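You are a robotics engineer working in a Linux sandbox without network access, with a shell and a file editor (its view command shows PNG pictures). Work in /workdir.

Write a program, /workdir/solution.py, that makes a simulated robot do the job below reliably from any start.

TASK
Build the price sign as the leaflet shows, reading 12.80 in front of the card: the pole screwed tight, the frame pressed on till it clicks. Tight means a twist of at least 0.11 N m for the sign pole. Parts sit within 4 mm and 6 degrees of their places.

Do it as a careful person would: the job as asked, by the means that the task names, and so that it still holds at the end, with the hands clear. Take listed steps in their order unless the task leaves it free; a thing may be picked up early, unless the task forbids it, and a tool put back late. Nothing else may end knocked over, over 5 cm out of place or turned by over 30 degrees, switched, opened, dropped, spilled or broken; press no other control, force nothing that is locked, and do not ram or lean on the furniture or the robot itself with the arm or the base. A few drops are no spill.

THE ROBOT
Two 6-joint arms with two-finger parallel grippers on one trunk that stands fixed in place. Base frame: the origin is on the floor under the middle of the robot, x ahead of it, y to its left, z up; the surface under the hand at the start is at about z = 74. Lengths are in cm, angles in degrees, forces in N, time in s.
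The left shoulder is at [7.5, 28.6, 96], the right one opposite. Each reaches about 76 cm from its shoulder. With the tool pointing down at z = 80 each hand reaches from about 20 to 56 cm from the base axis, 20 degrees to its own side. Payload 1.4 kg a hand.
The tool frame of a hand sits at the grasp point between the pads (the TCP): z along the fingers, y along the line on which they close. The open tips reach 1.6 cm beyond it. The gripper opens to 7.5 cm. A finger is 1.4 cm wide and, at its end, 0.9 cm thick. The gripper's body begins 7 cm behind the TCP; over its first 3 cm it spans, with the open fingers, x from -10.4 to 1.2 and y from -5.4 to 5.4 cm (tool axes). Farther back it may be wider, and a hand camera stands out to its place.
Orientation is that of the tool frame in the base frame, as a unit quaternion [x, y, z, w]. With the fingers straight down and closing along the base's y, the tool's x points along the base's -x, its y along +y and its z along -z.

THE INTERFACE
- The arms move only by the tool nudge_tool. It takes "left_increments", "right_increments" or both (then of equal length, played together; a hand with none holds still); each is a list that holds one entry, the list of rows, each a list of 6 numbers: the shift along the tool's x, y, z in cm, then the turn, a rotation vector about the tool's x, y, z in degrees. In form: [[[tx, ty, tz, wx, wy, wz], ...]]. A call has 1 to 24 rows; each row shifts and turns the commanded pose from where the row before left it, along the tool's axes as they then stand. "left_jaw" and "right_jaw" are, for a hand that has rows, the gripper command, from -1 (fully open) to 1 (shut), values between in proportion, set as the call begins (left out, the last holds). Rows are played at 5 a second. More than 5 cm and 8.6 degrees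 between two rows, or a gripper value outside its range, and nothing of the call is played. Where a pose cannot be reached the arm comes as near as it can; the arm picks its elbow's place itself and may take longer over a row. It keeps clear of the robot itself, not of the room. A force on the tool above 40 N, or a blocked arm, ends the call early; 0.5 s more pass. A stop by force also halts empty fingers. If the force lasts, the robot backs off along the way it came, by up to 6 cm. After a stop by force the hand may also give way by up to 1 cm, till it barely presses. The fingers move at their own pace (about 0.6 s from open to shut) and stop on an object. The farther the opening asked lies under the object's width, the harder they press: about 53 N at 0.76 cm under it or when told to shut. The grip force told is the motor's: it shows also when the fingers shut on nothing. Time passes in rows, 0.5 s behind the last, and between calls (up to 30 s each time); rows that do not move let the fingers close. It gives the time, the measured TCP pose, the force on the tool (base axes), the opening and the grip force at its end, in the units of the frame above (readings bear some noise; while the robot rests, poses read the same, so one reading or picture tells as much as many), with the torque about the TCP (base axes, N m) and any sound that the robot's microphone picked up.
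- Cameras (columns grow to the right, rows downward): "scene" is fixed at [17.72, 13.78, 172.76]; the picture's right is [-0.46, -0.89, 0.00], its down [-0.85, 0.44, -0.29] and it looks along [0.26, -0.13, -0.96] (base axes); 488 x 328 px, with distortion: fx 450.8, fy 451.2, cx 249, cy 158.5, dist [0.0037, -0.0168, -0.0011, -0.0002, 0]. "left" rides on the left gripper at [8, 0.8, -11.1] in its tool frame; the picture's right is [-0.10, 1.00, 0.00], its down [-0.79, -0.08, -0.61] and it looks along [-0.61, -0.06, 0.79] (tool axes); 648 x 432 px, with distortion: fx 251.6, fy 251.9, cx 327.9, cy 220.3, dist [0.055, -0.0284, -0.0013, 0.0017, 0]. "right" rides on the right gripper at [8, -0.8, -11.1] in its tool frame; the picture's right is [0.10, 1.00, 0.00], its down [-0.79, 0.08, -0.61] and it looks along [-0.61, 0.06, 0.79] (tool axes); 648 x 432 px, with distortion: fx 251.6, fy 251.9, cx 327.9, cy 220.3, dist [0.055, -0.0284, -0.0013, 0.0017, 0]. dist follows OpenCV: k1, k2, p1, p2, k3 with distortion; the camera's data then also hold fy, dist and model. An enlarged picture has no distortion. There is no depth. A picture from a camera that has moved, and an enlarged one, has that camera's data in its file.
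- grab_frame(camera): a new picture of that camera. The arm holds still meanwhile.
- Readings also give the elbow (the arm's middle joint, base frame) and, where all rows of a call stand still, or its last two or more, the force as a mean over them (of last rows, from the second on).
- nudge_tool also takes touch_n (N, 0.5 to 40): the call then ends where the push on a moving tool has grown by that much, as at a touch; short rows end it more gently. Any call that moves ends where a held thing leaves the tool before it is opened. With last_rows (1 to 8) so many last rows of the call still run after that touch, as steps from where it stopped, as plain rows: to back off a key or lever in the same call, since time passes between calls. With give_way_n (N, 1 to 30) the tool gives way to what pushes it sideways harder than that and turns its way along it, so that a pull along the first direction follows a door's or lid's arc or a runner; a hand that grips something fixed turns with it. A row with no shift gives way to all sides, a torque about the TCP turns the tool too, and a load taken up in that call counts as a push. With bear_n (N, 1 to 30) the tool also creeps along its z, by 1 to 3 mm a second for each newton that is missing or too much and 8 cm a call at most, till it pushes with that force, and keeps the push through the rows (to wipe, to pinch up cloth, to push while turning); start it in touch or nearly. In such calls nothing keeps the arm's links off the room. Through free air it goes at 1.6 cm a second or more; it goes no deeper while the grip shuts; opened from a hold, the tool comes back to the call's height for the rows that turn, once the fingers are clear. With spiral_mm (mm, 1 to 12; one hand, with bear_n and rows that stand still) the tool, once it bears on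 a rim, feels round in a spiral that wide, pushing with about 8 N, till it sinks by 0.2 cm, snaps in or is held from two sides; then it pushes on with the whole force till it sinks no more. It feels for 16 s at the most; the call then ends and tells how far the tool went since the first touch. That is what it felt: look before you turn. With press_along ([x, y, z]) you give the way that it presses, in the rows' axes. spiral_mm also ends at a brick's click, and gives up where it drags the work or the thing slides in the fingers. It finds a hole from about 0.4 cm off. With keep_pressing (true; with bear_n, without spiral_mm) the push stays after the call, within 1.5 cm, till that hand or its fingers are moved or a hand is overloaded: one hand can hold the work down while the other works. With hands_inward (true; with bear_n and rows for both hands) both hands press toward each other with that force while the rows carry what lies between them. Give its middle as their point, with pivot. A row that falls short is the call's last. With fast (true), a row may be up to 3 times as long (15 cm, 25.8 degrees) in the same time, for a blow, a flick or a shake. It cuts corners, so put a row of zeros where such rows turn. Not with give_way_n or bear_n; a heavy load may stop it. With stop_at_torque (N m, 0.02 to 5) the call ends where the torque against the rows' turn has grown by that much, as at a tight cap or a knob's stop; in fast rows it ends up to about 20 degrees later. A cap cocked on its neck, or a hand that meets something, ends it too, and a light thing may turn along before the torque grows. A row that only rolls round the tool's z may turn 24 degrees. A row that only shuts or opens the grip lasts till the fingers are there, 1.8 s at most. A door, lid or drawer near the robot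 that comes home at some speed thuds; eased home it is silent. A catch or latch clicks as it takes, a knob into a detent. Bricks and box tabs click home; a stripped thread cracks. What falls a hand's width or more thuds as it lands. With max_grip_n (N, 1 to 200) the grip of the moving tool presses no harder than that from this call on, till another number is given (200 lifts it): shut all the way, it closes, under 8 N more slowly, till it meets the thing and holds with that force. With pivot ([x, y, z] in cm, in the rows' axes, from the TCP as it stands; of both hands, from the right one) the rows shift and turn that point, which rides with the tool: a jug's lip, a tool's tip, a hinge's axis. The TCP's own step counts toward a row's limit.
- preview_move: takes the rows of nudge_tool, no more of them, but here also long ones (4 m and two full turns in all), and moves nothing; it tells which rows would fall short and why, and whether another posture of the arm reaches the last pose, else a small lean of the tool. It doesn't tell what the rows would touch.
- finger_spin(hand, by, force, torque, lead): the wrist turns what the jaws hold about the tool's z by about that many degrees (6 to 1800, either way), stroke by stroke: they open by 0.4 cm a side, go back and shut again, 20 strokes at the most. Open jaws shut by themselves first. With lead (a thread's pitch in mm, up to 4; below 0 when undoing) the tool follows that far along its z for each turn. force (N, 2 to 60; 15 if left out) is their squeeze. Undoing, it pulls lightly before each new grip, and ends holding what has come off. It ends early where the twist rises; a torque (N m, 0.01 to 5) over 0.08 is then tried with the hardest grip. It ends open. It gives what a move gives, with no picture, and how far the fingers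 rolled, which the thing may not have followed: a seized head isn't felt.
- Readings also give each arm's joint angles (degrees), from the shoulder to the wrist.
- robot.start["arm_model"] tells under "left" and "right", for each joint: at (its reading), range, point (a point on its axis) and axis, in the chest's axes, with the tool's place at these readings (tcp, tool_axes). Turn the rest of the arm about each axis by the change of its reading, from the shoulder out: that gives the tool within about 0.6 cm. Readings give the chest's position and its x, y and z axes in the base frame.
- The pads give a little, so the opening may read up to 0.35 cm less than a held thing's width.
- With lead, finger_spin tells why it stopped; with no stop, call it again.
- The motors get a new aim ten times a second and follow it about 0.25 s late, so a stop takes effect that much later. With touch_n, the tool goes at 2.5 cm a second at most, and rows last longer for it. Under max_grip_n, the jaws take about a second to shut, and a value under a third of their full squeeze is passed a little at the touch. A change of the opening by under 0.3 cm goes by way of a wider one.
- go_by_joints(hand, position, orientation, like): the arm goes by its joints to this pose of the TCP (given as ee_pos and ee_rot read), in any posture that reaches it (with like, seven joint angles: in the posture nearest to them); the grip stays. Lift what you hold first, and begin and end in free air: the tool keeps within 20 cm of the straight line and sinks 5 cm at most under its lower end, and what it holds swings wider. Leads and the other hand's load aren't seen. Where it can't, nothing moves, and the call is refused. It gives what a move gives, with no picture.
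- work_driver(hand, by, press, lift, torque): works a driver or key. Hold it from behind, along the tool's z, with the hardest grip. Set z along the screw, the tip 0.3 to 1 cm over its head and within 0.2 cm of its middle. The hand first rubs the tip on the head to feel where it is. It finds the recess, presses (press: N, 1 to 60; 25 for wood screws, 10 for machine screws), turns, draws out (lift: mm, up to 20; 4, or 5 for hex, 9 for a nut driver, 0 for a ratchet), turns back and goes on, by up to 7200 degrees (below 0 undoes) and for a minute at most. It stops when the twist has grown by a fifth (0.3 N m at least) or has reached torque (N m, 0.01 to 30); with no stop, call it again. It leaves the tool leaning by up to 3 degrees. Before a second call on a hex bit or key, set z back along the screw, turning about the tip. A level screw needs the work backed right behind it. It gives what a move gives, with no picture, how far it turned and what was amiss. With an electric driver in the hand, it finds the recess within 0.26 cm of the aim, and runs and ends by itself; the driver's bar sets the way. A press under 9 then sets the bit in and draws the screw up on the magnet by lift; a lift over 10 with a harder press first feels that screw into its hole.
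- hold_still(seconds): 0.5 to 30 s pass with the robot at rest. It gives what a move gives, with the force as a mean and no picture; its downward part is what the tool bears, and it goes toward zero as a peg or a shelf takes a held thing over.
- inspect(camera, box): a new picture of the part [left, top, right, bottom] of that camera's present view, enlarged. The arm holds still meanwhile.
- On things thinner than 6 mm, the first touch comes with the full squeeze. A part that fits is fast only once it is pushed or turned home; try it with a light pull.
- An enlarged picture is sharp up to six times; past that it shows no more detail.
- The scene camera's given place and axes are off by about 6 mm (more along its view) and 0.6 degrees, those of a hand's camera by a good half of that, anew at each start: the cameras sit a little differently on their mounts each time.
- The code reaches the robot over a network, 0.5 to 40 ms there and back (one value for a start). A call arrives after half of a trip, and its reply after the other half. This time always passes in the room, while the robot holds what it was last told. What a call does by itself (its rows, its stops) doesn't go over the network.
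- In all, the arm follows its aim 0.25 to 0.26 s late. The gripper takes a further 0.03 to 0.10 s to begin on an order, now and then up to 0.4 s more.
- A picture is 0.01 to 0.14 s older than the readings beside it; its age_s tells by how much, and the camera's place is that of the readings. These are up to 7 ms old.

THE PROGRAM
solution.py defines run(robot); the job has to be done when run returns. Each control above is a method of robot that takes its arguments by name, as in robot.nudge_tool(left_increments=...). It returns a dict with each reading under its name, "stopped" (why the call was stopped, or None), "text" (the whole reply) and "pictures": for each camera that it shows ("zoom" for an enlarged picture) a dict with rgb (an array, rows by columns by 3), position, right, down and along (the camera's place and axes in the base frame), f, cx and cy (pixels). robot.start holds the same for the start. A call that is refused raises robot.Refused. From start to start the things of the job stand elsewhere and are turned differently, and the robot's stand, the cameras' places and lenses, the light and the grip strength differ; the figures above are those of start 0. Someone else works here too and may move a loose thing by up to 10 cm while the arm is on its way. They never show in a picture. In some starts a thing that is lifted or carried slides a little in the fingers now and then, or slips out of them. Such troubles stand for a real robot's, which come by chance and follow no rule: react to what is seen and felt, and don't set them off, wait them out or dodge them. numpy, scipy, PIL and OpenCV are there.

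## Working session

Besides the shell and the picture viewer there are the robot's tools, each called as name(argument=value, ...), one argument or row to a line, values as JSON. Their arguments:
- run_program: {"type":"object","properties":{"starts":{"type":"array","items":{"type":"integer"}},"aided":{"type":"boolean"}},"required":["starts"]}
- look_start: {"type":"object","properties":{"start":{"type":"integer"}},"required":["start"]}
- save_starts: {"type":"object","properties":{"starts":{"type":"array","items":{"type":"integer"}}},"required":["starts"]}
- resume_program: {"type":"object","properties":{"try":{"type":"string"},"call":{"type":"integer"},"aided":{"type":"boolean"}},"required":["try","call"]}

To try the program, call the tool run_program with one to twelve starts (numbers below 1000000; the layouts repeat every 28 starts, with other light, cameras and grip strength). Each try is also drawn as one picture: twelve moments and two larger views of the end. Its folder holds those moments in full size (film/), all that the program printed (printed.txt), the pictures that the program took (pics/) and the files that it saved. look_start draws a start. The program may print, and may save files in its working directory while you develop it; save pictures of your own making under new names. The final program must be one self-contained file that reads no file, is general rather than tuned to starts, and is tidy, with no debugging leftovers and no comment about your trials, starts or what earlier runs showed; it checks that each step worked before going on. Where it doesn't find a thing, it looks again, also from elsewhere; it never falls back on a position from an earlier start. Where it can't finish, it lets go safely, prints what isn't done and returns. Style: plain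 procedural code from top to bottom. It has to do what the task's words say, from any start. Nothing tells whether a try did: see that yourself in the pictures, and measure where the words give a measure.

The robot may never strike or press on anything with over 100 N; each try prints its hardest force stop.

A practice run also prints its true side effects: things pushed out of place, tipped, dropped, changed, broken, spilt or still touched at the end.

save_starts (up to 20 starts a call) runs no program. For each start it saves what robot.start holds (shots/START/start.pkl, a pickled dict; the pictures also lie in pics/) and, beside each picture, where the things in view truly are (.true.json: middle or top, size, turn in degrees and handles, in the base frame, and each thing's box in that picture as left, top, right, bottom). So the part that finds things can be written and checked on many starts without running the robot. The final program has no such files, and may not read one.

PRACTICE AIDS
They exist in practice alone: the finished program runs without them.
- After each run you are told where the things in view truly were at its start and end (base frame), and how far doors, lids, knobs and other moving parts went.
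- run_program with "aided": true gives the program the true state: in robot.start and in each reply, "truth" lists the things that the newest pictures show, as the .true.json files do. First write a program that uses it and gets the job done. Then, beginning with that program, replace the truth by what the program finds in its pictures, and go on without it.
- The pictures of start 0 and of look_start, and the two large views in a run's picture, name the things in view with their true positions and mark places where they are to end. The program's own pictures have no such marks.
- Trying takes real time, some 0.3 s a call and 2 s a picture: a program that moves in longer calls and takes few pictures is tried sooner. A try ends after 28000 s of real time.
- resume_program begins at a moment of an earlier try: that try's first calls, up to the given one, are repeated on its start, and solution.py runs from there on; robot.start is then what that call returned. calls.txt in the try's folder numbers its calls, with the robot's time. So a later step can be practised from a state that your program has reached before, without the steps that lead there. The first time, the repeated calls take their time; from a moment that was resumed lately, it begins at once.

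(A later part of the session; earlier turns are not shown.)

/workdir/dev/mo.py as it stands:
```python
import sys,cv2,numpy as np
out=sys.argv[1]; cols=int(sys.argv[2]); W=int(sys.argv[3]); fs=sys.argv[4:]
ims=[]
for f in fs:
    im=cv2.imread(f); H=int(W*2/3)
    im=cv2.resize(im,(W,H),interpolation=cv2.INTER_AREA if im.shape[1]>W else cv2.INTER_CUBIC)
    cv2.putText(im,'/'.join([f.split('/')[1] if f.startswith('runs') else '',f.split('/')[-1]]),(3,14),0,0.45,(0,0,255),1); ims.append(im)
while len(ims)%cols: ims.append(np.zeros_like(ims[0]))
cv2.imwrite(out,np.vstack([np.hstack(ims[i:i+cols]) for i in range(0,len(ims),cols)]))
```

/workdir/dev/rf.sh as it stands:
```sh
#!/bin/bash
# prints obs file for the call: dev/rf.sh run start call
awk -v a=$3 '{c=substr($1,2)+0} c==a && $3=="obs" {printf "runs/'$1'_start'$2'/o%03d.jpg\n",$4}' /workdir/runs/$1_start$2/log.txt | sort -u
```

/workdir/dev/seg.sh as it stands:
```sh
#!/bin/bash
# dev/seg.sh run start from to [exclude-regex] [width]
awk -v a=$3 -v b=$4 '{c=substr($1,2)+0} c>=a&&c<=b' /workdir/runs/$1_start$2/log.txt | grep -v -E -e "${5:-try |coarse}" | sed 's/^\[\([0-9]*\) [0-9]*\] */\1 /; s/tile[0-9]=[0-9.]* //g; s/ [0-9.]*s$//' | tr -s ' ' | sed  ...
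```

```bash
cd /workdir; cat src/h_find.py
```

```text
# ---------------------------------------------------------------- finding things

ON_TABLE = (0.9, 0.9, 0.03, 0.1, 0.1, 4.5)
GRID = np.stack(np.meshgrid(np.arange(2, 84, 0.5), np.arange(-64, 64, 0.5), indexing="ij"), -1)


def colours(view):
    """Maps of wood, of the red and yellow print, and of dark grey, in steps of about 1."""
    def above(values, low, high):
        return np.clip((values - low) / (high - low), 0, 1)

    r, g, b = np.moveaxis(view["tones"], 2, 0)
    warm, green = r - b, g - (r + b) / 2
    warm -= np.median(warm[np.abs(warm) < 0.3])
    printed = above(warm, 0.3, 0.5) * above(np.abs(green - 0.05), 0.1, 0.2)
    wood = above(warm, 0.2, 0.38) * (1 - printed)
    return {"wood": wood, "print": printed, "dark": -(r + g + b) / 3 / 0.45 - wood - printed}


def rim_pairs(length, width, z, reach):
    """For each side of a rectangle, pairs of points just inside and just outside."""
    x, y = max(length / 2 - reach, 0), max(width / 2 - reach, 0)
    return [side for s in (-1, 1) for side in (
        [((t, s * y, z), (t, s * (width / 2 + reach), z)) for t in np.linspace(-x, x, int(length / 2))],
        [((s * x, t, z), (s * (length / 2 + reach), t, z)) for t in np.linspace(-y, y, int(width / 2))])]


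def likely_places(w, view, colour, sides, yaws, near, radius):
    """The places (x, y, yaw) near a point where the pairs' first points have that colour more than the second."""
    back = inv(where(w, view["camera"]))
    image = cv2.GaussianBlur(colours(view)[colour], (0, 0), view["f"] / 200)
    hands = bodies_in(w, view, HAND_PARTS)[:len(HAND_PARTS)]
    layers = {}
    for z in np.unique(np.vstack(sides)[..., 2].round(2)):
        points = apply(back, np.dstack([GRID, np.full(GRID.shape[:2], TABLE + z)]))
        shows = in_picture(view, points)
        shows[shows] = unhidden(points[shows], hands)
        layers[z] = np.where(shows, pixels_at(image, project(view, points)), np.nan)
    grid = GRID[28:-28, 28:-28]
    shares = np.zeros((len(yaws), len(sides)) + grid.shape[:2], np.float32)
    for k, n in np.ndindex(shares.shape[:2]):
        for pair in apply(spin(z=yaws[k]), sides[n]):
            inside, outside = (layers[z][i:i + grid.shape[0], j:j + grid.shape[1]] for (i, j), z in
                               zip(np.rint(2 * pair[:, :2]).astype(int) + 28, pair[:, 2].round(2)))
            shares[k, n] += np.nan_to_num(np.clip(inside - outside, -0.5, 1)) / len(sides[n])
    scores = gaussian_filter(0.7 * shares.mean(1) + 0.3 * shares.min(1), (0, 1, 1))
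    scores *= np.linalg.norm(grid - near[:2], axis=2) < radius
    places, least = [], max(0.4, scores.max() - 0.15)
    while scores.max() > least and len(places) < 3:
        k, i, j = np.unravel_index(scores.argmax(), scores.shape)
        places.append((*grid[i, j], yaws[k]))
        say('coarse', colour, places[-1][0], places[-1][1], yaws[k], '%.2f' % scores.max())
        scores[:, max(i - 8, 0):i + 9, max(j - 8, 0):j + 9] = 0
    return places


def frame_postures(x, y, yaw):
    """The frame with its bar at that place: upright or on either side, and either way round."""
    return [stand(x, y, TABLE + height, yaw + flip) @ spin(x=roll) @ shift(z=-3.5)
            for height, roll in ((4.1, 0), (1.7, 90), (1.7, -90)) for flip in (0, 180)]


def guesses(w, view, name, near, radius):
    """Poses worth trying for a thing, from the picture's colours."""
    yaws = np.arange(-180, 0, 7.5)
    if name == "frame":
        places = likely_places(w, view, "dark", rim_pairs(17.6, 3, 3, 1.7), yaws, near, radius)
        return [T for place in places for T in frame_postures(*place)]
    if name == "foot":
        colour, yaws = "dark", [-90]
        sides = [[apply(spin(z=a + b), [(4.8, 0, 1), (7.4, 0, 1)]) for b in range(0, 90, 15)] for a in range(0, 360, 90)]
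    elif name == "easel":
        colour = "print"
        sides = [[((s * 7, 0, z), (s * 10, 0, z)) for z in (4, 6, 8, 10)] for s in (-1, 1)]
        sides += [[((x, 0, z), (x, 0, beyond)) for x in np.linspace(-7, 7, 8)] for z, beyond in ((10, 15), (4, 0))]
    else:
        length, width, height = BOARD if name == "board" else RACK
        colour, sides = "wood", rim_pairs(length, width, height / 2, 1.3)
    return [stand(x, y, TABLE, yaw + flip) for x, y, yaw in likely_places(w, view, colour, sides, yaws, near, radius)
            for flip in ((0, 180) if name == "board" else (0,))]


def set_down(w, name, T):
    """Enters a thing at a guessed pose, with the parts that are still in it."""
    if name == "foot":
        add_node(w, name, None, T, ON_TABLE[:5] + (0,), foot_shape())
    elif name == "frame":
        spread = (0.9, 0.9, 0.6, 1, 1, 4.5) if T[2, 2] > 0.7 else (0.9, 0.9, 0.4, 5, 3, 4.5)
        add_node(w, name, None, T, spread, frame_shape(), stand(*apply(T, 3.5 * EZ), yaw_of(T)))
    else:
        add_node(w, name, None, T, ON_TABLE, block_shape({"board": BOARD, "rack": RACK, "easel": EASEL}[name]))
    parts = {"board": [("pole", shift(0, -5, BOARD[2]), (0.1, 0.1, 0.05, 1, 1, 0), pole_shape())],
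             "easel": [("card", shift(0, 0, 0.5), (0.06, 0.06, 0.03, 1.5, 0.3, 0.5), block_shape(CARD))],
             "rack": [(f"tile {k}", shift(x, y, 0.5), (0.06, 0.06, 0.03, 2, 0.7, 1), block_shape(TILE))
                      for k, (x, y) in enumerate(SLOTS)]}
    for part, U, spread, shape in parts.get(name, []):
        if part not in w["nodes"] or w["nodes"][part]["parent"] == name:
            add_node(w, part, name, U, spread, shape)


def family_match(w, name, matches):
    """How well a thing and the parts in it match."""
    mean = np.mean([share for other, share in matches.items() if name in lineage(w, other)] or [0])
    return (matches.get(name, mean) + mean) / 2


def discover(w, view, name, poses, least=0.6):
    """Tries these poses for a thing. Of those where it shows and matches, takes the one that explains most edges."""
    best = (0, None)
    for T in poses:
        trial = copy_of(w)
        set_down(trial, name, T)
        share = family_match(trial, name, _observe(trial, view, with_parts(trial, name), 0))
        bodies = bodies_in(trial, view, [name] + HAND_PARTS)
        shape, U = bodies[0]
        rim = apply(U, shown_edges(shape, inv(U)[:3, 3])[:, :3])
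        showing = np.mean(in_picture(view, rim) & unhidden(rim, bodies[1:1 + len(HAND_PARTS)]))
        worth = (share - 0.45) * edges_in_view(view, bodies, 0)["weight"].sum()
        say('try', name, '%.2f %.0f' % (share, worth), 'show %.2f' % showing, where(trial, name)[:3, 3], '%.0f' % yaw_of(where(trial, name)), where(trial, name)[:3, 2])
        if share > least and showing > 0.7 and worth > best[0]:
            best = (worth, trial)
    if best[1]:
        w.update(best[1])
    return bool(best[1])


def outline(w, name):
    return apply(where(w, name), w["nodes"][name]["shape"]["edges"][:, :3])


def around(point, radius):
    return point + radius * np.vstack([np.eye(3), -np.eye(3)])


def with_parts(w, name):
    return [other for other in things(w) if name in lineage(w, other)]


def middle_of(w, name):
    return apply(where(w, name), 3.5 * EZ)


def take_in(w, view):
    """Fits all things to a picture. What shows but doesn't match well may have been turned or moved, and is
    sought again in the same picture. Gives each thing's match."""
    before = copy_of(w)
    matches = observe(w, view, things(w))
    for name in sorted(matches, key=matches.get):
        parent, share, doubting = w["nodes"][name]["parent"], matches.get(name, 1), copy_of(before)
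        if (name, parent) == ("frame", "pole") and share < 0.68:
            loosen(doubting, name, (0, 0, 0.3, 0, 0, 7))
        elif parent is None and share < 0.6:
            loosen(doubting, name, (0.5, 0.5, 0, 0, 0, 0 if name == "foot" else 3), shift(*where(w, name)[:3, 3]))
        else:
            continue
        if edges_in_view(view, bodies_in(w, view, [name]), 0)["weight"].sum() < 12:
            continue
        trial = copy_of(doubting)
        again = _observe(trial, view, things(trial))
        say('REFIT', name, '%.2f %.2f' % (share, again.get(name, 0)), between(where(w, name), where(trial, name)))
        if again.get(name, 0) > max(0.62, share + 0.09):
            w.update(trial)
            before, matches = doubting, again
        elif parent is None and name != "frame" and share < 0.5 and view["f"] < 300:
            trial = copy_of(before)
            if discover(trial, view, name, guesses(w, view, name, middle_of(w, name), 12), 0.68):
                say('MOVED', name, between(where(w, name), where(trial, name)))
                w.update(trial)
                before, matches = copy_of(w), observe(w, view, things(w))
    return matches


def look(w, hand, points=None):
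    """Takes in a hand's view, enlarged round these points."""
    return take_in(w, take_view(w, hand, points))


def bearing(w, hand, point):
    way = point[:2] - where(w, hand + " base")[:2, 3]
    return float(np.degrees(np.arctan2(way[1], way[0])))


def vantage(w, hand, point, aside=0.0, distance=22):
    """Takes the hand to where its camera sees that point well, from a heading so many degrees aside."""
    chain, solids, balls = true_chain(w, hand), obstacles(w), hand_balls(7.5)

    def cost(choice):
        T = pointing(point, *choice) @ shift(z=-distance)
        return (strain(chain, T) + max(0, 3 - clearance(solids, T, balls)) + max(0, 27 - T[0, 3])
                + abs(choice[1] - 8) / 50 + abs(choice[0] - heading - aside) / 50)

    heading = bearing(w, hand, point)
    choices = [(heading + share * aside, lean) for share in (1, 0.5, 0) for lean in (-20, -10, 0, 10, 20, 30, 40, 50)]
    travel(w, hand, pointing(point, *min(choices, key=cost)) @ shift(z=-distance), 7.5)
    view = take_view(w, hand)
    return view, take_in(w, view)


def stand_by(w, hand):
    """Takes the hand well aside, to where its camera watches the sign."""
    side = 1 if hand == "left" else -1
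    foot = where(w, "foot")[:3, 3] if "foot" in w["nodes"] else np.array([40.0, 0, TABLE])
    T = pointing((31, foot[1] + 33 * side, 99), -22 * side, 42)
    if norm(between(where(w, hand), T)) > 4:
        travel(w, hand, T, None if held_by(w, hand) else 7.5)


def examine_frame(w, hand):
    """Settles where the frame is along its bar, whose pockets repeat, and which way round it is."""
    for distance, shifts in ((17, (0, -3.9, 3.9)), (13, (0,))):
        view = vantage(w, hand, middle_of(w, "frame"), 0, distance)[0]
        if len(shifts) == 1:
            view = take_view(w, hand, outline(w, "frame"))
        T = where(w, "frame")
        discover(w, view, "frame", [U for x in shifts for U in frame_postures(*apply(T, (x, 0, 3.5))[:2], yaw_of(T))], 0.45)


def search(w, hand, name, near, radius):
    """Looks for a thing round a point, from one place after another. What it finds must also match from elsewhere."""
    last = [where(w, name)] if name in w["nodes"] and name != "frame" else []
    for x, y, aside in ((0, 0, 0), (-8, 0, -30), (8, 0, 30), (0, 10, -30), (0, -10, 30), (0, 0, 60), (0, 0, -60)):
        w["nodes"].get(name, {})["lost"] = True
        view = vantage(w, hand, np.array([near[0] + x, near[1] + y, TABLE]), aside)[0]
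        if not discover(w, view, name, last + guesses(w, view, name, near, radius)):
            continue
        if name == "frame":
            examine_frame(w, hand)
        matches = vantage(w, hand, np.r_[middle_of(w, name)[:2], TABLE], aside - 40 if aside > 0 else aside + 40, 19)[1]
        if family_match(w, name, matches) > 0.6:
            return True
    w["nodes"].get(name, {})["lost"] = True
    return False


GLYPHS = """
......... ......... ......... .........
...###... ..+++++.. ..+++++.. ..####+..
.+####... .+++++++. .++..+++. .+#+++#+.
.++.##... .++...++. .++...++. .##...##.
....##... ......++. .++...#+. .##...##.
....##... .....+#+. ..##+##.. +##...##.
....##... ....##+.. .+##+##+. +##...##.
....##... ..+##+... .##...##. .##...##.
....##... ..##+.... +##...##+ .##...##.
...+##... .##+..... +##...##. .##+.+#+.
.#######+ +######+. .##++##+. .+#####..
.+++++++. .++##+++. ..+++++.. ...+++...
......... ......... ......... .........
"""


def read_tiles(w):
    """Which tile bears each of the digits 1, 2, 8 and 0, or None."""
    rows = [row.split() for row in GLYPHS.strip().splitlines()]
    glyphs = [cv2.resize(np.float32([[".+#".index(c) for c in row[k]] for row in rows]), None, fx=3, fy=3)
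              for k in range(4)]
    x, z = np.meshgrid(np.linspace(-1.6, 1.6, 33), np.linspace(6.2, 1.4, 49))
    face, likeness = np.dstack([x, np.full(x.shape, -TILE[1] / 2), z]), np.zeros((4, len(SLOTS)))
    for front, aside in ((4, 0), (5.5, 0), (4, -25), (4, 25)):
        travel(w, "right", where(w, "rack") @ pointing((0, -front, 21), 90 + aside, 10), 7.5)
        look(w, "right")
        view = take_view(w, "right", outline(w, "rack"))
        observe(w, view, things(w))
        for k in range(len(SLOTS)):
            tones = pixels_at(view["tones"], project(view, apply(relative(w, f"tile {k}", view["camera"])[0], face)))
            likeness[:, k] = np.maximum(likeness[:, k], [
                cv2.matchTemplate(tones[..., 0] - tones[..., 1], glyph, cv2.TM_CCOEFF_NORMED).max() for glyph in glyphs])
        say('digits', likeness.argmax(1), likeness.max(1))
        if likeness.max(1).min() > 0.85:
            return [f"tile {k}" for k in likeness.argmax(1)]
    return None


def survey(w):
    """Finds all the things of the job."""
    for hand in HANDS:
        tips = apply(where(w, hand), [(0, -4.6, 0), (0, 4.6, 0), (0, 0, 1.5), (0, 0, -3)])
        observe(w, take_view(w, hand, tips), fingers(hand))
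    stand_by(w, "right")
    if not search(w, "left", "foot", np.array([41.0, 6.0]), 30):
        return False
    foot = where(w, "foot")[:2, 3]
    if not (search(w, "left", "frame", foot + (6, 20), 19) and search(w, "left", "board", foot + (-2, 21), 18)):
        return False
    stand_by(w, "left")
    w["nodes"]["foot"]["lost"] = True
    view, other = vantage(w, "right", where(w, "foot")[:3, 3] - 6 * EY)[0], copy_of(w)
    if discover(other, view, "foot", guesses(w, view, "foot", where(w, "foot")[:2, 3], 12)):
        insist(w, "foot", "right camera", relative(other, "foot", "right camera")[0], (0.4, 0.4, 0.4, 2, 2, 90))
    w["nodes"]["foot"]["lost"] = False
    observe(w, view, ["foot"])
    if not (search(w, "right", "rack", foot + (-4, -21), 18) and search(w, "right", "easel", foot + (9, -22), 18)):
        return False
    w["tiles"] = read_tiles(w)
    return w["tiles"] is not None
```

```bash
cd /workdir; cat src/i_steps.py
```

```text
# ---------------------------------------------------------------- gripping, entering and letting go

def raised(T, height):
    return shift(z=height) @ T


def other_than(hand):
    return "right" if hand == "left" else "left"


def squared(name, G):
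    """The grip as it is once the pads have squared the thing up."""
    face = G[:3, 1] if name in ("foot", "pole") else np.round(G[:3, 1])
    return pose(G[:3, 3], turn(np.degrees(np.cross(G[:3, 1], face))) @ G[:3, :3])


def choose(w, hand, name, grips, ends, opening):
    """Of the grips (the hand's pose in the thing's frame) and the ends (poses that the thing is to take), each
    with a handicap, the pair that suits the arm best. Gives the cost, the grip and the end."""
    chain, solids, balls = true_chain(w, hand), obstacles(w, [name]), hand_balls(opening)

    def hardship(G, poses):
        return sum(strain(chain, T @ G) + 4 * max(0, 0.8 - clearance(solids, T @ G, balls)) for T in poses)

    best = (np.inf, None, None)
    for G, first in grips:
        first += 3 * sum(np.allclose(G, other) for other in w["failed"])
        first += hardship(G, [where(w, name), raised(where(w, name), 3.5)]) if first < best[0] else 0
        for poses, second in ends:
            if first + second < best[0]:
                best = min(best, (first + second + hardship(squared(name, G), poses), G, poses), key=lambda entry: entry[0])
    return best


def find_again(w, hand, name):
    """Looks for a thing, or for what it stands in, round where it was."""
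    root = lineage(w, name)[-1]
    say('FIND AGAIN', name, root)
    stand_by(w, other_than(hand))
    found = root in ("foot", "frame", "board", "rack", "easel") and search(w, hand, root, middle_of(w, root), 15)
    w["nodes"][root]["confirmed"] = found
    return found


def located(w, hand, name):
    return name in things(w) or find_again(w, hand, name)


def in_place(w, name, looks):
    """Whether a thing, and what it stands in, show where they are thought to be."""
    root = lineage(w, name)[-1]
    say('in place', name, ['%.2f %.2f' % (seen.get(name, 0), family_match(w, root, seen)) for seen in looks])
    return (max(seen.get(name, 0) for seen in looks) > 0.42 and
            max(family_match(w, root, seen) for seen in looks) > (0.45 if w["nodes"][root].get("confirmed") else 0.62))


def lose(w, name):
    say('DROPPED', name, w['gap'], where(w, name)[:3, 3])
    attach(w, name, None)
    w["nodes"][name]["lost"] = True


def holds(w, hand, name):
    """Whether the fingers still have the thing."""
    node = w["nodes"][name]
    if node["parent"] == hand and w["gap"][hand] < node["gap"] - min(0.3, 0.6 * node["gap"]):
        lose(w, name)
    return node["parent"] == hand


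def pick(w, hand, name, G, width, opening):
    """Comes down on a thing and grips it. G is the hand's pose in the thing's frame; the pads square it up.
    Where the thing isn't as expected, it looks for it again."""
    def over(height):
        return raised(where(w, name) @ G, height)

    def come_down():
        for height in (2.5, 0):
            line(w, hand, over(height))
            say('down', name, height, between(over(height), where(w, hand)))
            if settle(w, hand, over(height), 0.6, 1) > 0.9:
                return False
        settle(w, hand, over(0), 0.12, 3)
        look(w, hand)
        return norm(between(over(0), where(w, hand))[:3]) < 1 and settle(w, hand, over(0), 0.12, 3) < 0.5

    say('pick', name, G[:3, 3], G[:3, 2])
    stand_by(w, other_than(hand))
    for _ in range(3):
        goal = over(4.5)
        travel(w, hand, goal, opening)
        wide = look(w, hand)
        if norm(between(goal, over(4.5))) < 3:
            break
    settle(w, hand, over(4.5), 0.2)
    if in_place(w, name, [wide, look(w, hand, outline(w, name))]):
        if come_down():
            set_jaw(w, hand, 0, max_grip_n=200)
            set_jaw(w, hand, 0)
            say('gap', name, w['gap'][hand])
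            if -0.2 < w["gap"][hand] - width < 0.3:
                T, home, G = relative(w, name, hand)[0], w["nodes"][name], squared(name, G)
                T = T @ pose(G[:3, 3], turn(np.degrees(np.cross(G[:3, 1], T[1, :3])))) @ shift(*-G[:3, 3])
                T = shift(y=-(T @ G)[1, 3]) @ T
                add_node(w, name, hand, T, (0.15, 0.03, 0.15, 0.7, 1.5, 0.7), home["shape"], np.eye(4))
                w["nodes"][name].update(gap=w["gap"][hand], home=home)
                if home["parent"]:
                    loosen(w, lineage(w, home["parent"])[-1], (0.1, 0.1, 0, 0, 0, 0.4))
                return True
            set_jaw(w, hand, opening)
        w["failed"].append(G)
        line(w, hand, raised(where(w, hand), 5))
    find_again(w, hand, name)
    return False


def measure_grip(w, hand, name):
    """The held thing may have slid down or swung between the pads. Tries it at several places in the views of both
    hands, and takes the one that explains most edges. Gives the matches of all things in these views."""
    points = np.vstack([outline(w, name), outline(w, name) - 3 * EZ])
    views = [take_view(w, camera, points) for camera in (hand, other_than(hand))]
    looks = [observe(w, view, [other for other in things(w) if other != name]) for view in views]
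    down, best = -where(w, hand)[2, :3] * (1, 0, 1), (-np.inf, 0, w)
    for depth, angle in [(depth, angle) for depth in (0, 0.8, 1.6, 2.4, 3.2) for angle in (0, -9, 9)]:
        trial = copy_of(w)
        trial["nodes"][name]["pose"] = shift(*depth * down) @ spin(y=angle) @ w["nodes"][name]["pose"]
        loosen(trial, name, (0.3, 0, 0.3, 0, 3, 0), np.eye(4))
        for view in views:
            _observe(trial, view, [name], 0)
        shares, amounts = np.hstack([fit(view, bodies_in(trial, view, [name]), 0.01 * np.eye(6))[2:] for view in views])
        worth = (shares - 0.4 - 0.03 * bool(depth or angle)) @ amounts
        if worth > best[0]:
            best = (worth, shares @ amounts / max(amounts.sum(), 1), trial)
        if best[1] > 0.85:
            break
    say('GRIP', name, '%.2f' % best[1], between(inv(w["nodes"][name]["pose"]), inv(best[2]["nodes"][name]["pose"])))
    w.update(best[2])
    return looks


def lift(w, hand, name):
    line(w, hand, raised(where(w, hand), 5), 0.45)
    look(w, hand)
    return holds(w, hand, name)


def hand_for(w, hand, name, T):
    """The hand's pose that brings the held thing to T."""
    return T @ inv(relative(w, name, hand)[0])


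def enter(w, hand, name, parent, mouth, tip, sway, aside=0.0):
    """Brings the held thing's tip (a point of it) into an opening. The mouth is the thing's pose in the parent's
    frame with the tip level with the rim; it comes down so far aside along X. On the rim it sways along X and Y,
    and if that doesn't help it lifts off and aims anew."""
    def over(height, x=0.0, y=0.0):
        return hand_for(w, hand, name, where(w, parent) @ shift(x, y, height) @ mouth)

    def miss():
        return apply(relative(w, name, parent)[0], tip) - apply(mouth, tip)

    def close_look():
        look(w, other_than(hand), around(apply(where(w, name), tip), 5))
        return look(w, hand, around(apply(where(w, name), tip), 3))

    for _ in range(3):
        goal = over(3.5, aside)
        travel(w, hand, goal)
        if not holds(w, hand, name):
            return False
        looks = [look(w, hand), look(w, other_than(hand))]
        if norm(between(goal, over(3.5, aside))[:3]) < 2:
            break
    settle(w, hand, over(3.5, aside), 0.25)
    if not in_place(w, parent, looks + measure_grip(w, hand, name)):
        find_again(w, other_than(hand), parent)
        return False
    for attempt in range(6):
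        x, y = 0.06 * attempt ** 0.5 * np.array([np.cos(2.4 * attempt), np.sin(2.4 * attempt)])
        line(w, hand, over(1.2, aside), 0.5)
        line(w, hand, over(0.45, x, y), 0.5)
        settle(w, hand, over(0.45, x, y), 0.12)
        close_look()
        settle(w, hand, over(0.3, x, y), 0.06)
        say('above', name, miss())
        line(w, hand, over(-0.7, x, y), 0.15, (0, 0, -1.5))
        say('touch', miss())
        for angle in np.radians(np.arange(90, 451, 60)):
            if miss()[2] > -0.35:
                line(w, hand, over(-0.5, sway[0] * np.cos(angle), sway[1] * np.sin(angle)), 0.15, (0, 0, -1))
        close_look()
        say('seen', miss())
        if holds(w, hand, name) and miss()[2] < -0.3 and (np.abs(miss()[:2]) < (0.4 + aside, 0.4)).all():
            return True
        line(w, hand, raised(where(w, hand), 1.5 - miss()[2]), 0.4)
        if not holds(w, hand, name):
            return False
        measure_grip(w, hand, name)
    return False


def let_go(w, hand, name, parent, opening, spread):
    """Takes the push off, opens the fingers and rises."""
    line(w, hand, where(w, hand))
    attach(w, name, parent, spread)
    set_jaw(w, hand, opening)
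    line(w, hand, raised(where(w, hand), 4.5), 0.7)


def put_back(w, hand):
    """Sets what the hand still holds down where it came from."""
    for name in [name for name in held_by(w, hand) if holds(w, hand, name)]:
        home = w["nodes"][name]["home"]

        def over(height):
            return hand_for(w, hand, name, raised(where(w, home["parent"]) @ home["pose"], height))

        line(w, hand, raised(where(w, hand), 3), 0.4)
        travel(w, hand, over(3.5))
        look(w, hand)
        settle(w, hand, over(2))
        line(w, hand, over(0), 0.3, (0, 0, -1))
        let_go(w, hand, name, home["parent"], w["gap"][hand] + 2, (0.1, 0.1, 0.3, 2, 2, 2))
```

```bash
cd /workdir; cat src/j_job.py src/k_run.py
```

```text
# ---------------------------------------------------------------- the job

POLE_GRIP, BAR_GRIP, TILE_GRIP, CARD_GRIP = 7.7, 3.9, 5.2, 11.0


def sheet(w, k):
    """The four tiles and the card in their order: the thing, its grips, the place of its leading corner on the
    frame's top, its tilt as it enters, and how far inside the pocket's end that corner comes down."""
    if k < 4:
        grips = [(pointing((0, 0, TILE_GRIP), 180, lean), abs(lean - 30) / 100) for lean in (30, 22, 37, 45, 52, 60)]
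        return w["tiles"][k], grips, (POCKETS[k], POCKET_Y, BAR_TOP), TILE, 10, 0.3
    grips = [(pointing((x, 0, CARD_GRIP), 180 - askew, lean), abs(lean - 40) / 100 + askew / 8 + (6 - x) / 20)
             for askew in (0, 7, 13, 19) for x in (6, 3) for lean in (40, 50, 60)]
    return "card", grips, (0, SLOT_Y, BAR_TOP), CARD, 4, 0.6


def tipped(place, size, tilt):
    """A sheet with its leading corner where it is when the sheet stands at that place, tipped about that corner."""
    return shift(*place) @ shift(size[0] / 2) @ spin(y=tilt) @ shift(-size[0] / 2)


def choose_for_sheet(w, k, frame):
    name, grips, place, size, tilt, _ = sheet(w, k)
    ends = [raised(frame @ tipped(place, size, tilt), 2.8), raised(frame @ shift(*place), POCKET_FLOOR - BAR_TOP)]
    return choose(w, "right", name, grips, [(ends, 0)], 2.6)


def work_spot(w):
    """The place for the foot, near where it is, at which both arms can do all their work on the sign."""
    left, here, solids = true_chain(w, "left"), where(w, "foot")[:3, 3], obstacles(w, ["foot"])[1:]
    rim = np.array([(6 * np.cos(a), 6 * np.sin(a), 1, 0) for a in np.arange(0, 6.3, 0.2)])

    def hardships(spot):
        yield 2 * max(0, 1.2 - min(clearance(solids, shift(*(here + t * (spot - here))), rim) for t in (0.4, 0.7, 1)))
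        heading = bearing(w, "left", spot)
        far = spot + apply(spin(z=heading), 1.2 * EX)
        yield strain(left, pointing(far + 18 * EZ, -90))
        for angle in (-95, -45, 0, 95):
            yield strain(left, pointing(far + 10 * EZ, heading + angle))
        trial, frame = copy_of(w), stand(*(spot + (BOSS_TOP + POLE_SHOULDER) * EZ), -90)
        add_node(trial, "frame", None, shift(y=-0.5) @ frame, FIXED, frame_shape())
        for k in range(4):
            yield choose_for_sheet(trial, k, shift(*apply(spin(z=bearing(w, "right", spot)), 1.2 * EX)) @ frame)[0]
            del trial["nodes"][w["tiles"][k]]

    best = (np.inf, here)
    for move in sorted(((x, y, 0) for x in range(-16, 7, 2) for y in range(-8, 9, 2)), key=norm):
        cost = 0.1 * norm(move) + 1.4 * any(move)
        for hardship in hardships(here + move) if cost < best[0] else ():
            cost += min(hardship, 20)
            if cost > best[0]:
                break
        best = min(best, (cost, here + move), key=lambda entry: entry[0])
    say('spot', '%.1f' % best[0], best[1] - here)
    return best[1]


def place_foot(w):
    """Lifts the foot by its stud to where both arms reach it, if it isn't there."""
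    hand = "left"
    if not located(w, hand, "foot"):
        return False
    spot, foot = work_spot(w), where(w, "foot")
    if norm(spot - foot[:3, 3]) < 1.5:
        return True
    heading = bearing(w, hand, foot[:3, 3]) - yaw_of(foot)
    grips = [(pointing((0, 0, 2.65), heading, lean) @ shift(z=-1.2), lean / 60) for lean in (0, 12, 24, 36)]
    end, weight = stand(*spot, yaw_of(foot)), (0, 0, 9)
    if not pick(w, hand, "foot", choose(w, hand, "foot", grips, [([end], 0)], 3)[1], 0.73, 3):
        return False
    line(w, hand, raised(where(w, hand), 0.6), 0.3, weight)
    line(w, hand, hand_for(w, hand, "foot", raised(end, 0.6)), 0.5, weight)
    line(w, hand, raised(where(w, hand), TABLE - where(w, "foot")[2, 3]), 0.3)
    let_go(w, hand, "foot", None, 3, FIXED)
    set_down(w, "foot", stand(*where(w, "foot")[:2, 3], TABLE, -90))
    if vantage(w, hand, where(w, "foot")[:3, 3], 0, 16)[1].get("foot", 0) < 0.6:
        find_again(w, hand, "foot")
        return False
    say('foot off', where(w, "foot")[:3, 3] - spot)
    return norm(where(w, "foot")[:3, 3] - spot) < 1.5


def turned_about(T, centre, angle):
    return stand(*centre, angle) @ shift(*-centre) @ T


def twist_tight(w, hand):
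    """Turns the gripped pole by one stroke, bearing down so that the foot stays. Tells whether it is tight."""
    start, centre, press = where(w, hand), where(w, "foot")[:3, 3], (0, 0, -18)
    line(w, hand, start, 1, press)
    for angle in (-95, -190):
        if line(w, hand, turned_about(start, centre, angle), 1.5, press, stop_at_torque=0.2)["stopped"]:
            start = where(w, hand)
            line(w, hand, start, 1, press)
            twist = line(w, hand, turned_about(start, centre, -4), 0.5, press)[hand + "_wrist_torque"][2]
            say('twist', twist)
            return twist > 0.25
    return False


def start_pole(w):
    """Takes the pole off its peg and sets it on the stud."""
    hand = "left"
    if not located(w, "right", "foot"):
        return False
    if not holds(w, hand, "pole"):
        if not located(w, hand, "pole"):
            return False
        pole = where(w, "pole")
        heading = bearing(w, hand, pole[:3, 3]) - yaw_of(pole)
        grips = [(pointing((0, 0, POLE_GRIP), heading + angle), abs(angle - 60 * (pole[0, 3] < 30)) / 300)
                 for angle in (0, 30, 60, 90, -40)]
        if not (pick(w, hand, "pole", choose(w, hand, "pole", grips, [([], 0)], 4.5)[1], 2.1, 4.5)
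                and lift(w, hand, "pole")):
            return False
    heading = bearing(w, hand, where(w, "foot")[:3, 3]) + 95
    held = inv(where(w, "foot")) @ pointing((0, 0, 0), heading) @ relative(w, "pole", hand)[0]
    return enter(w, hand, "pole", "foot", stand(0, 0, STUD_TOP, yaw_of(held)), (0, 0, 0), (0.4, 0.4))


def screw_pole(w):
    """Screws the pole down, stroke by stroke, till it is tight."""
    hand = "left"

    def grip_at(angle):
        centre = apply(where(w, "foot"), (BOSS_TOP + 0.2 + POLE_GRIP) * EZ)
        return pointing(centre, bearing(w, hand, centre) + angle)

    if w["nodes"]["pole"]["parent"] == "foot":
        if not located(w, hand, "foot"):
            return False
        travel(w, hand, raised(grip_at(0), 5), 3.6)
        look(w, hand)
    elif not start_pole(w):
        return False
    add_node(w, "pole", "foot", shift(z=BOSS_TOP + 0.2), (0.02, 0.02, 0.2, 0.3, 0.3, 0), pole_shape())
    for _ in range(9):
        if w["gap"][hand] > 3:
            line(w, hand, grip_at(0), 2)
            line(w, hand, grip_at(95), 2)
            look(w, hand)
            settle(w, hand, grip_at(95), 0.1)
            set_jaw(w, hand, 0)
        gripped = w["gap"][hand] > 0.5
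        tight = gripped and twist_tight(w, hand)
        line(w, hand, where(w, hand))
        set_jaw(w, hand, 3.6)
        loosen(w, "foot", (0.1, 0.1, 0, 0, 0, 0))
        if tight or not gripped:
            break
    line(w, hand, raised(where(w, hand), 5))
    if not gripped:
        lose(w, "pole")
    if not tight:
        return False
    add_node(w, "pole", "foot", shift(z=BOSS_TOP), (0.02, 0.02, 0.05, 0.2, 0.2, 0), pole_shape())
    return in_place(w, "pole", [look(w, hand), look(w, "right", outline(w, "pole"))]) or find_again(w, hand, "pole")


def lay_on_board(w, hand):
    """Lays the lying frame along the peg board, where the hand can get at its decimal point."""
    down = -90 * np.sign(where(w, "frame")[2, 1])
    grips = [(shift(0, 0, 3.5) @ spin(x=down) @ pointing((x, 0, 0.6), heading, lean), lean / 60)
             for x in (-4.5, 4.5) for heading in (0, 180) for lean in (0, 15, 30)]
    ends = [([where(w, "board") @ spin(z=yaw) @ shift(0, 2.7 * np.sign(down), BOARD[2] + 1.5) @ spin(x=-down)
              @ shift(z=-3.5)], 0) for yaw in (90, -90)]
    _, G, (end,) = choose(w, hand, "frame", grips, ends, 4.5)
    if pick(w, hand, "frame", G, 2.0, 4.5) and lift(w, hand, "frame"):
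        travel(w, hand, hand_for(w, hand, "frame", raised(end, 3)))
        look(w, hand)
        settle(w, hand, hand_for(w, hand, "frame", raised(end, 3)), 0.2)
        line(w, hand, hand_for(w, hand, "frame", end), 0.4, (0, 0, -1))
        let_go(w, hand, "frame", None, 4.5, (0.3, 0.2, 0.3, 2, 2, 2))
        look(w, hand)


def bar_grips():
    return [(pointing((0, 0, BAR_GRIP), 0), 0), (pointing((0, 0, BAR_GRIP), 180), 1)]


def start_frame(w):
    """Sets the frame on the pole's pin, facing the robot if the wrist allows. A lying frame is taken by its
    decimal point, with the hand leaning one way before and the other way after."""
    hand = "left"
    if not located(w, "right", "foot"):
        return False
    if not holds(w, hand, "frame"):
        if not located(w, hand, "frame"):
            return False
        ends = [([where(w, "pole") @ stand(0, 0, z, yaw) for z in (POLE_SHOULDER, POLE_TOP + 2.8)],
                 bool(yaw) + abs(yaw) / 180) for yaw in sorted(range(-180, 180, 15), key=abs)]
        if where(w, "frame")[2, 2] > 0.7:
            grips, width, opening = bar_grips(), 2.95, 5.5
            grips += [(pointing((0, 0, BAR_GRIP), heading, 20), 2) for heading in (0, 180)]
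        else:
            side, width, opening = -np.sign(where(w, "frame")[2, 1]), 1.3, 3.2
            grips = [(pointing((0, POCKET_Y, 5.35), 90 * side * np.sign(lean), lean) @ shift(z=-1.2), 0)
                     for lean in (-48, -40, 50, 58, 65)]
        cost, G, w["frame end"] = choose(w, hand, "frame", grips, ends, opening)
        if cost > 8 and width < 2:
            lay_on_board(w, hand)
            return False
        if not (pick(w, hand, "frame", G, width, opening) and lift(w, hand, "frame")):
            return False
    mouth = stand(0, 0, POLE_TOP, yaw_of(inv(where(w, "pole")) @ w["frame end"][0]))
    return enter(w, hand, "frame", "pole", mouth, (0, 0, 0), (0.4, 0.4))


def press_frame(w):
    """Turns the frame on the pin till it faces the robot, gripping anew as needed, and presses it home."""
    hand, chain = "left", true_chain(w, "left")

    def on_pin(yaw, height=POLE_SHOULDER + 0.6):
        return where(w, "pole") @ stand(0, 0, height, yaw)

    def yaw_now():
        return yaw_of(relative(w, "frame", "pole")[0])

    def stroke(G):
        """The yaws through which that grip can turn the frame toward its goal."""
        goal = 0 if yaw_now() > -70 else -360
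        yaws = np.linspace(yaw_now(), goal, int(abs(goal - yaw_now()) / 12) + 2)
        return yaws[:np.argmax([strain(chain, on_pin(yaw) @ G) > 1.5 for yaw in yaws] + [True])]

    def release():
        loosen(w, "foot", (0.2, 0.2, 0, 0, 0, 0))
        let_go(w, hand, "frame", "pole", w["gap"][hand] + 2.2, (0.1, 0.1, 0.35, 1.5, 1.5, 2))
        insist(w, "frame", "pole", stand(0, 0, POLE_SHOULDER, yaw_now()), (0.05, 0.05, 9, 1, 1, 90))
        if not in_place(w, "frame", [look(w, hand), look(w, hand, outline(w, "frame")), look(w, "right")]):
            lose(w, "frame")
        return "frame" in things(w)

    if not (located(w, hand, "foot") if w["nodes"]["frame"]["parent"] == "pole" else start_frame(w)):
        return False
    for _ in range(4):
        if holds(w, hand, "frame"):
            if abs(yaw_now()) < 5 and relative(w, "frame", hand)[0][2, 2] < -0.97:
                break
            line(w, hand, hand_for(w, hand, "frame", on_pin(yaw_now())), 0.15)
            if not release():
                return False
        G = max((G for G, _ in bar_grips()), key=lambda G: len(stroke(G)))
        if not pick(w, hand, "frame", G, 2.95, 5.5):
            return False
        say('stroke', stroke(G))
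        for yaw in stroke(G)[1:]:
            line(w, hand, hand_for(w, hand, "frame", on_pin(yaw)), 1.5)
    else:
        return False
    for force in (6, 11, 16, 22):
        line(w, hand, hand_for(w, hand, "frame", on_pin(0, POLE_SHOULDER)), 0.15, (0, 0, -force))
        say('press', force, relative(w, "frame", "pole")[0][:3, 3], w["heard"])
        if "snap" in w["heard"] and force > 10:
            break
    seen = release()
    show_in(w, 'frame', 'pole')
    return seen and abs(yaw_now()) < 4 and relative(w, "frame", "pole")[0][2, 3] < POLE_SHOULDER + 0.3


def fit_sheet(w, k):
    """Puts a tile or the card into its pocket in the frame, one corner first, and sets the frame straight by it."""
    hand, (name, _, place, size, tilt, inset) = "right", sheet(w, k)

    def press(offset, angle, push):
        T = where(w, "frame") @ shift(*offset) @ tipped(place, size, angle)
        line(w, hand, hand_for(w, hand, name, T), 0.25, where(w, "frame")[:3, :3] @ push)

    def standing_proud():
        return relative(w, name, "frame")[0][2, 3] - POCKET_FLOOR

    if not located(w, "left", "foot"):
        return False
    if not holds(w, hand, name):
        if not (located(w, hand, name) and pick(w, hand, name, choose_for_sheet(w, k, where(w, "frame"))[1], size[1], 2.6)
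                and lift(w, hand, name)):
            return False
    stand_by(w, "left")
    loosen(w, "frame", (0.05, 0.05, 0.02, 0.2, 0.2, 0.5))
    mouth = shift(-inset) @ tipped(place, size, tilt)
    if not enter(w, hand, name, "frame", mouth, (size[0] / 2, 0, 0), (0.03, 0.4), inset + 0.2):
        return False
    press((0.1, 0, -0.65), tilt, (1, 0, -0.5))
    press((0.1, 0, -0.7), 0, (1, 0, -1.5))
    for dx, dy, force in ((0, 0, 3), (0.2, 0, 4), (-0.2, 0, 4), (0, 0.2, 5), (0, -0.2, 5), (0, 0, 7)):
        press((dx, dy, -1.7), 0, (0, 0, -force))
        show_in(w, name, 'frame')
        if standing_proud() < 0.25:
            break
    else:
        return False
    askew = yaw_of(relative(w, "frame", "pole")[0])
    if abs(askew) > 2.5:
        say('SQUARING', askew)
        before = relative(w, name, "frame")[0]
        line(w, hand, turned_about(where(w, hand), where(w, "frame")[:3, 3], -askew), 0.3, (0, 0, -2))
        loosen(w, "frame", (0, 0, 0, 0, 0, abs(askew)))
        insist(w, name, "frame", before, (9, 9, 9, 90, 90, 1))
    let_go(w, hand, name, "frame", 2.2, (0.1, 0.1, 0.3, 2, 2, 1))
    insist(w, name, "frame", shift(*place[:2], POCKET_FLOOR), (0.1, 0.05, 9, 90, 90, 90))
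    seen = [look(w, "left", outline(w, name)), look(w, hand)]
    show_in(w, name, 'frame')
    return max(matches.get(name, 0) for matches in seen) > 0.42 and standing_proud() < 0.35


def check_sign(w):
    """With the hands clear, sees that the frame faces the robot and that every sheet stands in its place."""
    for hand in HANDS:
        stand_by(w, hand)
    looks = []
    for hand in HANDS:
        looks += [look(w, hand), look(w, hand, around(apply(where(w, "frame"), 7 * EZ), 9))]
    for k in range(5):
        name, _, place = sheet(w, k)[:3]
        off = relative(w, name, "frame")[0][:3, 3] - (*place[:2], POCKET_FLOOR)
        say('CHECK', name, off, max(seen.get(name, 0) for seen in looks))
        if off[2] > 0.4 or norm(off[:2]) > 0.6 or not in_place(w, name, looks):
            return False
    say('CHECK yaw', yaw_of(where(w, "frame")))
    return abs(yaw_of(where(w, "frame")) + 90) < 6


def attempt(w, step, *arguments):
    """Runs a step. After a refused call the arms start again from where they are."""
    try:
        done = step(w, *arguments)
    except w["robot"].Refused as refusal:
        print("Refused:", refusal)
        done = False
        for hand in HANDS:
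            rest(w, hand)
    say('STEP', step.__name__, *arguments, done)
    return done


def run(robot):
    w = new_world(robot)
    steps = [("finding the parts", survey), ("foot", place_foot), ("pole", screw_pole), ("frame", press_frame),
             ("tile 1", fit_sheet, 0), ("tile 2", fit_sheet, 1), ("tile 8", fit_sheet, 2), ("tile 0", fit_sheet, 3),
             ("card", fit_sheet, 4), ("final check", check_sign)]
    while steps and any(attempt(w, *steps[0][1:]) for _ in range(5)):
        steps.pop(0)
    for hand in HANDS:
        attempt(w, put_back, hand)
        attempt(w, stand_by, hand)
    print("Not done: " + ", ".join(step[0] for step in steps) if steps else "The sign is built.")
```

```bash
cd /workdir; dev/seg.sh 031 54 0 260 'try |coarse|obs ' 130 | head -120
```

```text
41 REFIT rack .45 .69 [.29 .05 -. -. .01 .37]
48 digits [6 3 0 4] [.96 .94 .92 .95]
48 STEP survey True
48 spot 4.7 [-14. 8. .]
48 pick foot [-.31 -.38 3.75] [.26 .31 -.91]
55 in place foot ['0.73 .73', '0.73 .73']
56 down foot 2.5 [.09 -.19 .25 -. .04 -.11]
57 down foot 0 [.04 -.24 .27 -.08 .18 -.15]
66 gap foot .69
76 foot off [.31 .06 -.]
76 STEP place_foot True
76 pick pole [. . 7.7] [-. . -1.]
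86 in place pole ['0.61 .67', '0.63 .81']
87 down pole 2.5 [.05 .16 .16 -.24 .08 .17]
88 down pole 0 [.02 .16 .39 -.33 -.39 .19]
98 gap pole 2.09
109 GRIP pole .71 [-.04 .02 -.1 -.02 -.26 -.]
109 TRUE pole [.02 .04 -.06] was [-.01 -.03 -.02] 1
109 in place foot ['0.82 .82', '0.82 .82', '0.79 .79', '0.78 .78']
117 above pole [-.01 .02 .3]
118 touch [-.04 .01 -.84]
121 seen [.01 -. -.81]
185 nudge_tool {'stop_at_torque': .2} | STOP stopped in row 8 (left hand): the torque grew by the amount asked; the commanded pose
187 twist .49
193 in place pole ['0.64 .78', '0.72 .77']
193 STEP screw_pole True
193 pick frame [. . 3.9] [-. . -1.]
198 REFIT board .03 .04 [. . . . . .]
198 REFIT frame .04 .08 [. . . . . .]
198 REFIT foot .06 .22 [. . . . . .]
199 nudge_tool {} | STOP stopped in row 4 (left hand): the arm was blocked (hand on something outside); the commanded pose is now 
205 REFIT board .03 .04 [. . . . . .]
205 REFIT frame .06 .12 [. . . . . .]
205 in place frame ['0.04 .04', '0.06 .06']
205 FIND AGAIN frame frame
209 REFIT board .08 .18 [. . . . . .]
212 REFIT board .05 .09 [. . . . . .]
215 REFIT board .06 .08 [. . . . . .]
219 REFIT board .04 .08 [. . . . . .]
219 STEP press_frame False
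219 pick frame [. . 3.9] [-. . -1.]
221 nudge_tool {} | STOP stopped in row 5 (left hand): the arm was blocked (hand on something outside); the commanded pose is now 
223 REFIT board .07 .07 [. . . . . .]
225 nudge_tool {} | STOP stopped in row 3 (left hand): the arm was blocked (hand on something outside); the commanded pose is now 
230 REFIT board .08 .12 [. . . . . .]
230 REFIT frame .25 .34 [. . . . . .]
230 in place frame ['0.88 .88', '0.25 .25']
231 nudge_tool {} | STOP stopped in row 21 (left hand): the arm was blocked (hand on something outside); the commanded pose is now
231 down frame 2.5 [-9.53 -2.62 -4.83 -9.09 10.95 -2.24]
233 FIND AGAIN frame frame
236 REFIT board .13 .20 [. . . . . .]
239 REFIT board .05 .04 [. . . . . .]
242 REFIT board .04 .04 [. . . . . .]
246 REFIT board .03 .04 [. . . . . .]
246 STEP press_frame False
246 pick frame [. . 3.9] [-. . -1.]
248 nudge_tool {} | STOP stopped in row 5 (left hand): the arm was blocked (hand on something outside); the commanded pose is now 
250 REFIT board .03 .10 [. . . . . .]
252 nudge_tool {} | STOP stopped in row 3 (left hand): the arm was blocked (hand on something outside); the commanded pose is now 
257 REFIT board .07 .11 [. . . . . .]
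257 REFIT frame .28 .82 [-.75 .11 -.06 .03 .11 .18]
257 in place frame ['0.87 .87', '0.82 .82']
258 down frame 2.5 [-7.44 -.67 -4.23 -3.83 8.96 -.63]
259 nudge_tool {} | STOP stopped in row 3 (left hand): the arm was blocked (hand on something outside); the commanded pose is now 
260 FIND AGAIN frame frame
```

```bash
cd /workdir; ls runs/031_start54 | grep -v -E '^(o|v)[0-9]' ; ls runs/031_start54/film; sed -n 195,206p runs/031_start54/calls.txt | cut -c1-250
```

```text
calls.txt
film
film.png
log.txt
pics
printed.txt
solution.py
00_0s.png
01_29s.png
02_59s.png
03_107s.png
04_136s.png
05_168s.png
06_219s.png
07_274s.png
08_346s.png
09_430s.png
10_538s.png
11_647s.png
195 329.3 s nudge_tool
196 330.7 s nudge_tool
197 331.7 s hold_still
198 331.8 s grab_frame
199 334.6 s nudge_tool
200 337.6 s nudge_tool
201 341.7 s nudge_tool
202 345.7 s nudge_tool
203 349.7 s nudge_tool
204 350.8 s hold_still
205 350.8 s inspect
206 357.0 s nudge_tool
```

View /workdir/runs/031_start54/film.png

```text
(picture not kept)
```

```bash
cd /workdir; dev/seg.sh 031 54 193 232 'coarse' 170; python3 dev/mo.py dev/a.png 3 520 $(dev/rf.sh 031 54 198) $(dev/rf.sh 031 54 205) $(dev/rf.sh 031 54 209|head -1) $(dev/rf.sh 031 54 219|head -1) $(dev/rf.sh 031 54 223|head -1) $(dev/rf.sh 031 54 230|head -1)
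```

```text
193 obs 40 r f1000 foot=.79 board=.89 pole=.72
193 in place pole ['0.64 .78', '0.72 .77']
193 STEP screw_pole True
193 pick frame [. . 3.9] [-. . -1.]
198 obs 41 l f252 foot=.06 frame=.04 board=.03
198 REFIT board .03 .04 [. . . . . .]
198 REFIT frame .04 .08 [. . . . . .]
198 REFIT foot .06 .22 [. . . . . .]
199 nudge_tool {} | STOP stopped in row 4 (left hand): the arm was blocked (hand on something outside); the commanded pose is now the measured one ['stops so far']
205 obs 42 l f317 frame=.06 board=.03
205 REFIT board .03 .04 [. . . . . .]
205 REFIT frame .06 .12 [. . . . . .]
205 in place frame ['0.04 .04', '0.06 .06']
205 FIND AGAIN frame frame
209 obs 43 l f252 board=.08 rack=.93 easel=.87 card=.70
209 REFIT board .08 .18 [. . . . . .]
209 try frame .84 120 show 1.00 [62.17 19.66 74.99] -82 [.01 . 1.]
209 try frame .66 58 show 1.00 [62.47 19.42 74.79] 99 [.02 -.01 1.]
209 try frame .50 14 show 1.00 [66.9 20.32 75.98] -80 [-.97 -.18 .15]
209 try frame .66 22 show 1.00 [60.41 20. 75.79] 98 [.99 .14 .01]
209 try frame .61 22 show 1.00 [58.74 18.58 75.53] -81 [.98 .16 .1]
209 try frame .47 5 show 1.00 [67.02 19.11 76.32] 100 [-.98 -.17 .1]
209 try frame .58 32 show 1.00 [64.2 12.51 74.03] -77 [.02 -.02 1.]
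209 try frame .43 -4 show 1.00 [63.45 13.32 74.61] 107 [.01 -.01 1.]
209 try frame .35 -18 show 1.00 [69.05 14.99 75.87] -62 [-.88 -.47 .04]
209 try frame .47 1 show 1.00 [62.1 10.99 75.95] 115 [.9 .43 -.03]
209 try frame .45 -0 show 1.00 [61.5 10.76 75.98] -65 [.9 .43 -.02]
209 try frame .38 -14 show 1.00 [69.1 15.05 75.69] 118 [-.88 -.47 .08]
212 obs 44 l f252 frame=.82 board=.05 easel=.88 card=.64
212 REFIT board .05 .09 [. . . . . .]
212 try frame .82 121 show 1.00 [62.08 19.65 75.11] -82 [.01 . 1.]
212 try frame .63 56 show 1.00 [62.02 19.73 75.31] 99 [.01 -. 1.]
212 try frame .47 6 show 1.00 [67.47 20.68 75.74] -83 [-.99 -.12 .01]
212 try frame .68 26 show 1.00 [60.74 19.8 75.67] 97 [.99 .12 .]
212 try frame .60 21 show 1.00 [60.88 19.19 75.59] -83 [.99 .13 .]
212 try frame .41 -11 show 1.00 [67.25 20.57 75.98] 99 [-.99 -.16 .01]
212 try frame .53 28 show 1.00 [61.62 23.53 74.94] -82 [.02 .01 1.]
212 try frame .39 -19 show 1.00 [61.92 23.71 74.53] 99 [.02 . 1.]
212 try frame .30 -49 show 1.00 [66.62 25.52 75.81] -83 [-.99 -.12 .01]
212 try frame .37 -10 show 1.00 [57.56 23.84 76.09] 97 [.99 .12 -.08]
212 try frame .44 -2 show 1.00 [58.18 22.47 75.46] -83 [.99 .13 -.01]
212 try frame .28 -57 show 1.00 [66.82 25.69 75.55] 99 [-.99 -.15 .03]
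212 try frame .63 51 show 1.00 [63.11 15.44 74.64] -81 [.01 . 1.]
212 try frame .53 22 show 1.00 [62.39 15.07 75.7] 99 [.01 -.01 1.]
212 try frame .44 -2 show 1.00 [68.02 15.49 75.96] -82 [-.99 -.13 .02]
212 try frame .65 20 show 1.00 [61.21 16.82 75.68] 98 [.99 .14 -.]
212 try frame .55 13 show 1.00 [59.17 14.96 75.65] -81 [.99 .15 -.02]
212 try frame .41 -10 show 1.00 [68.18 16.17 75.67] 98 [-.99 -.14 .03]
215 obs 45 l f252 frame=.84 board=.06 easel=.89 card=.67
215 REFIT board .06 .08 [. . . . . .]
216 try frame .87 238 show 1.00 [62.08 19.7 75.22] -82 [-. . 1.]
216 try frame .48 16 show 1.00 [62.06 19.27 75.29] 99 [.01 -. 1.]
216 try frame .33 -50 show 1.00 [66.1 20.53 76.06] -82 [-.98 -.14 -.14]
216 try frame .59 25 show .98 [58.64 19.32 75.61] 99 [.99 .15 .02]
216 try frame .49 9 show .98 [58.71 19.31 75.53] -81 [.99 .16 .02]
216 try frame .27 -89 show 1.00 [66.21 20.56 75.91] 98 [-.98 -.14 -.13]
219 obs 46 l f252 frame=.84 board=.04
219 REFIT board .04 .08 [. . . . . .]
219 STEP press_frame False
219 pick frame [. . 3.9] [-. . -1.]
221 nudge_tool {} | STOP stopped in row 5 (left hand): the arm was blocked (hand on something outside); the commanded pose is now the measured one ['stops so far']
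223 obs 47 l f252 foot=.33 frame=.88 board=.07
223 REFIT board .07 .07 [. . . . . .]
225 nudge_tool {} | STOP stopped in row 3 (left hand): the arm was blocked (hand on something outside); the commanded pose is now the measured one ['stops so far']
230 obs 48 l f290 frame=.25 board=.08
230 REFIT board .08 .12 [. . . . . .]
230 REFIT frame .25 .34 [. . . . . .]
230 in place frame ['0.88 .88', '0.25 .25']
231 nudge_tool {} | STOP stopped in row 21 (left hand): the arm was blocked (hand on something outside); the commanded pose is now the measured one ['stops so far']
231 down frame 2.5 [-9.53 -2.62 -4.83 -9.09 10.95 -2.24]
```

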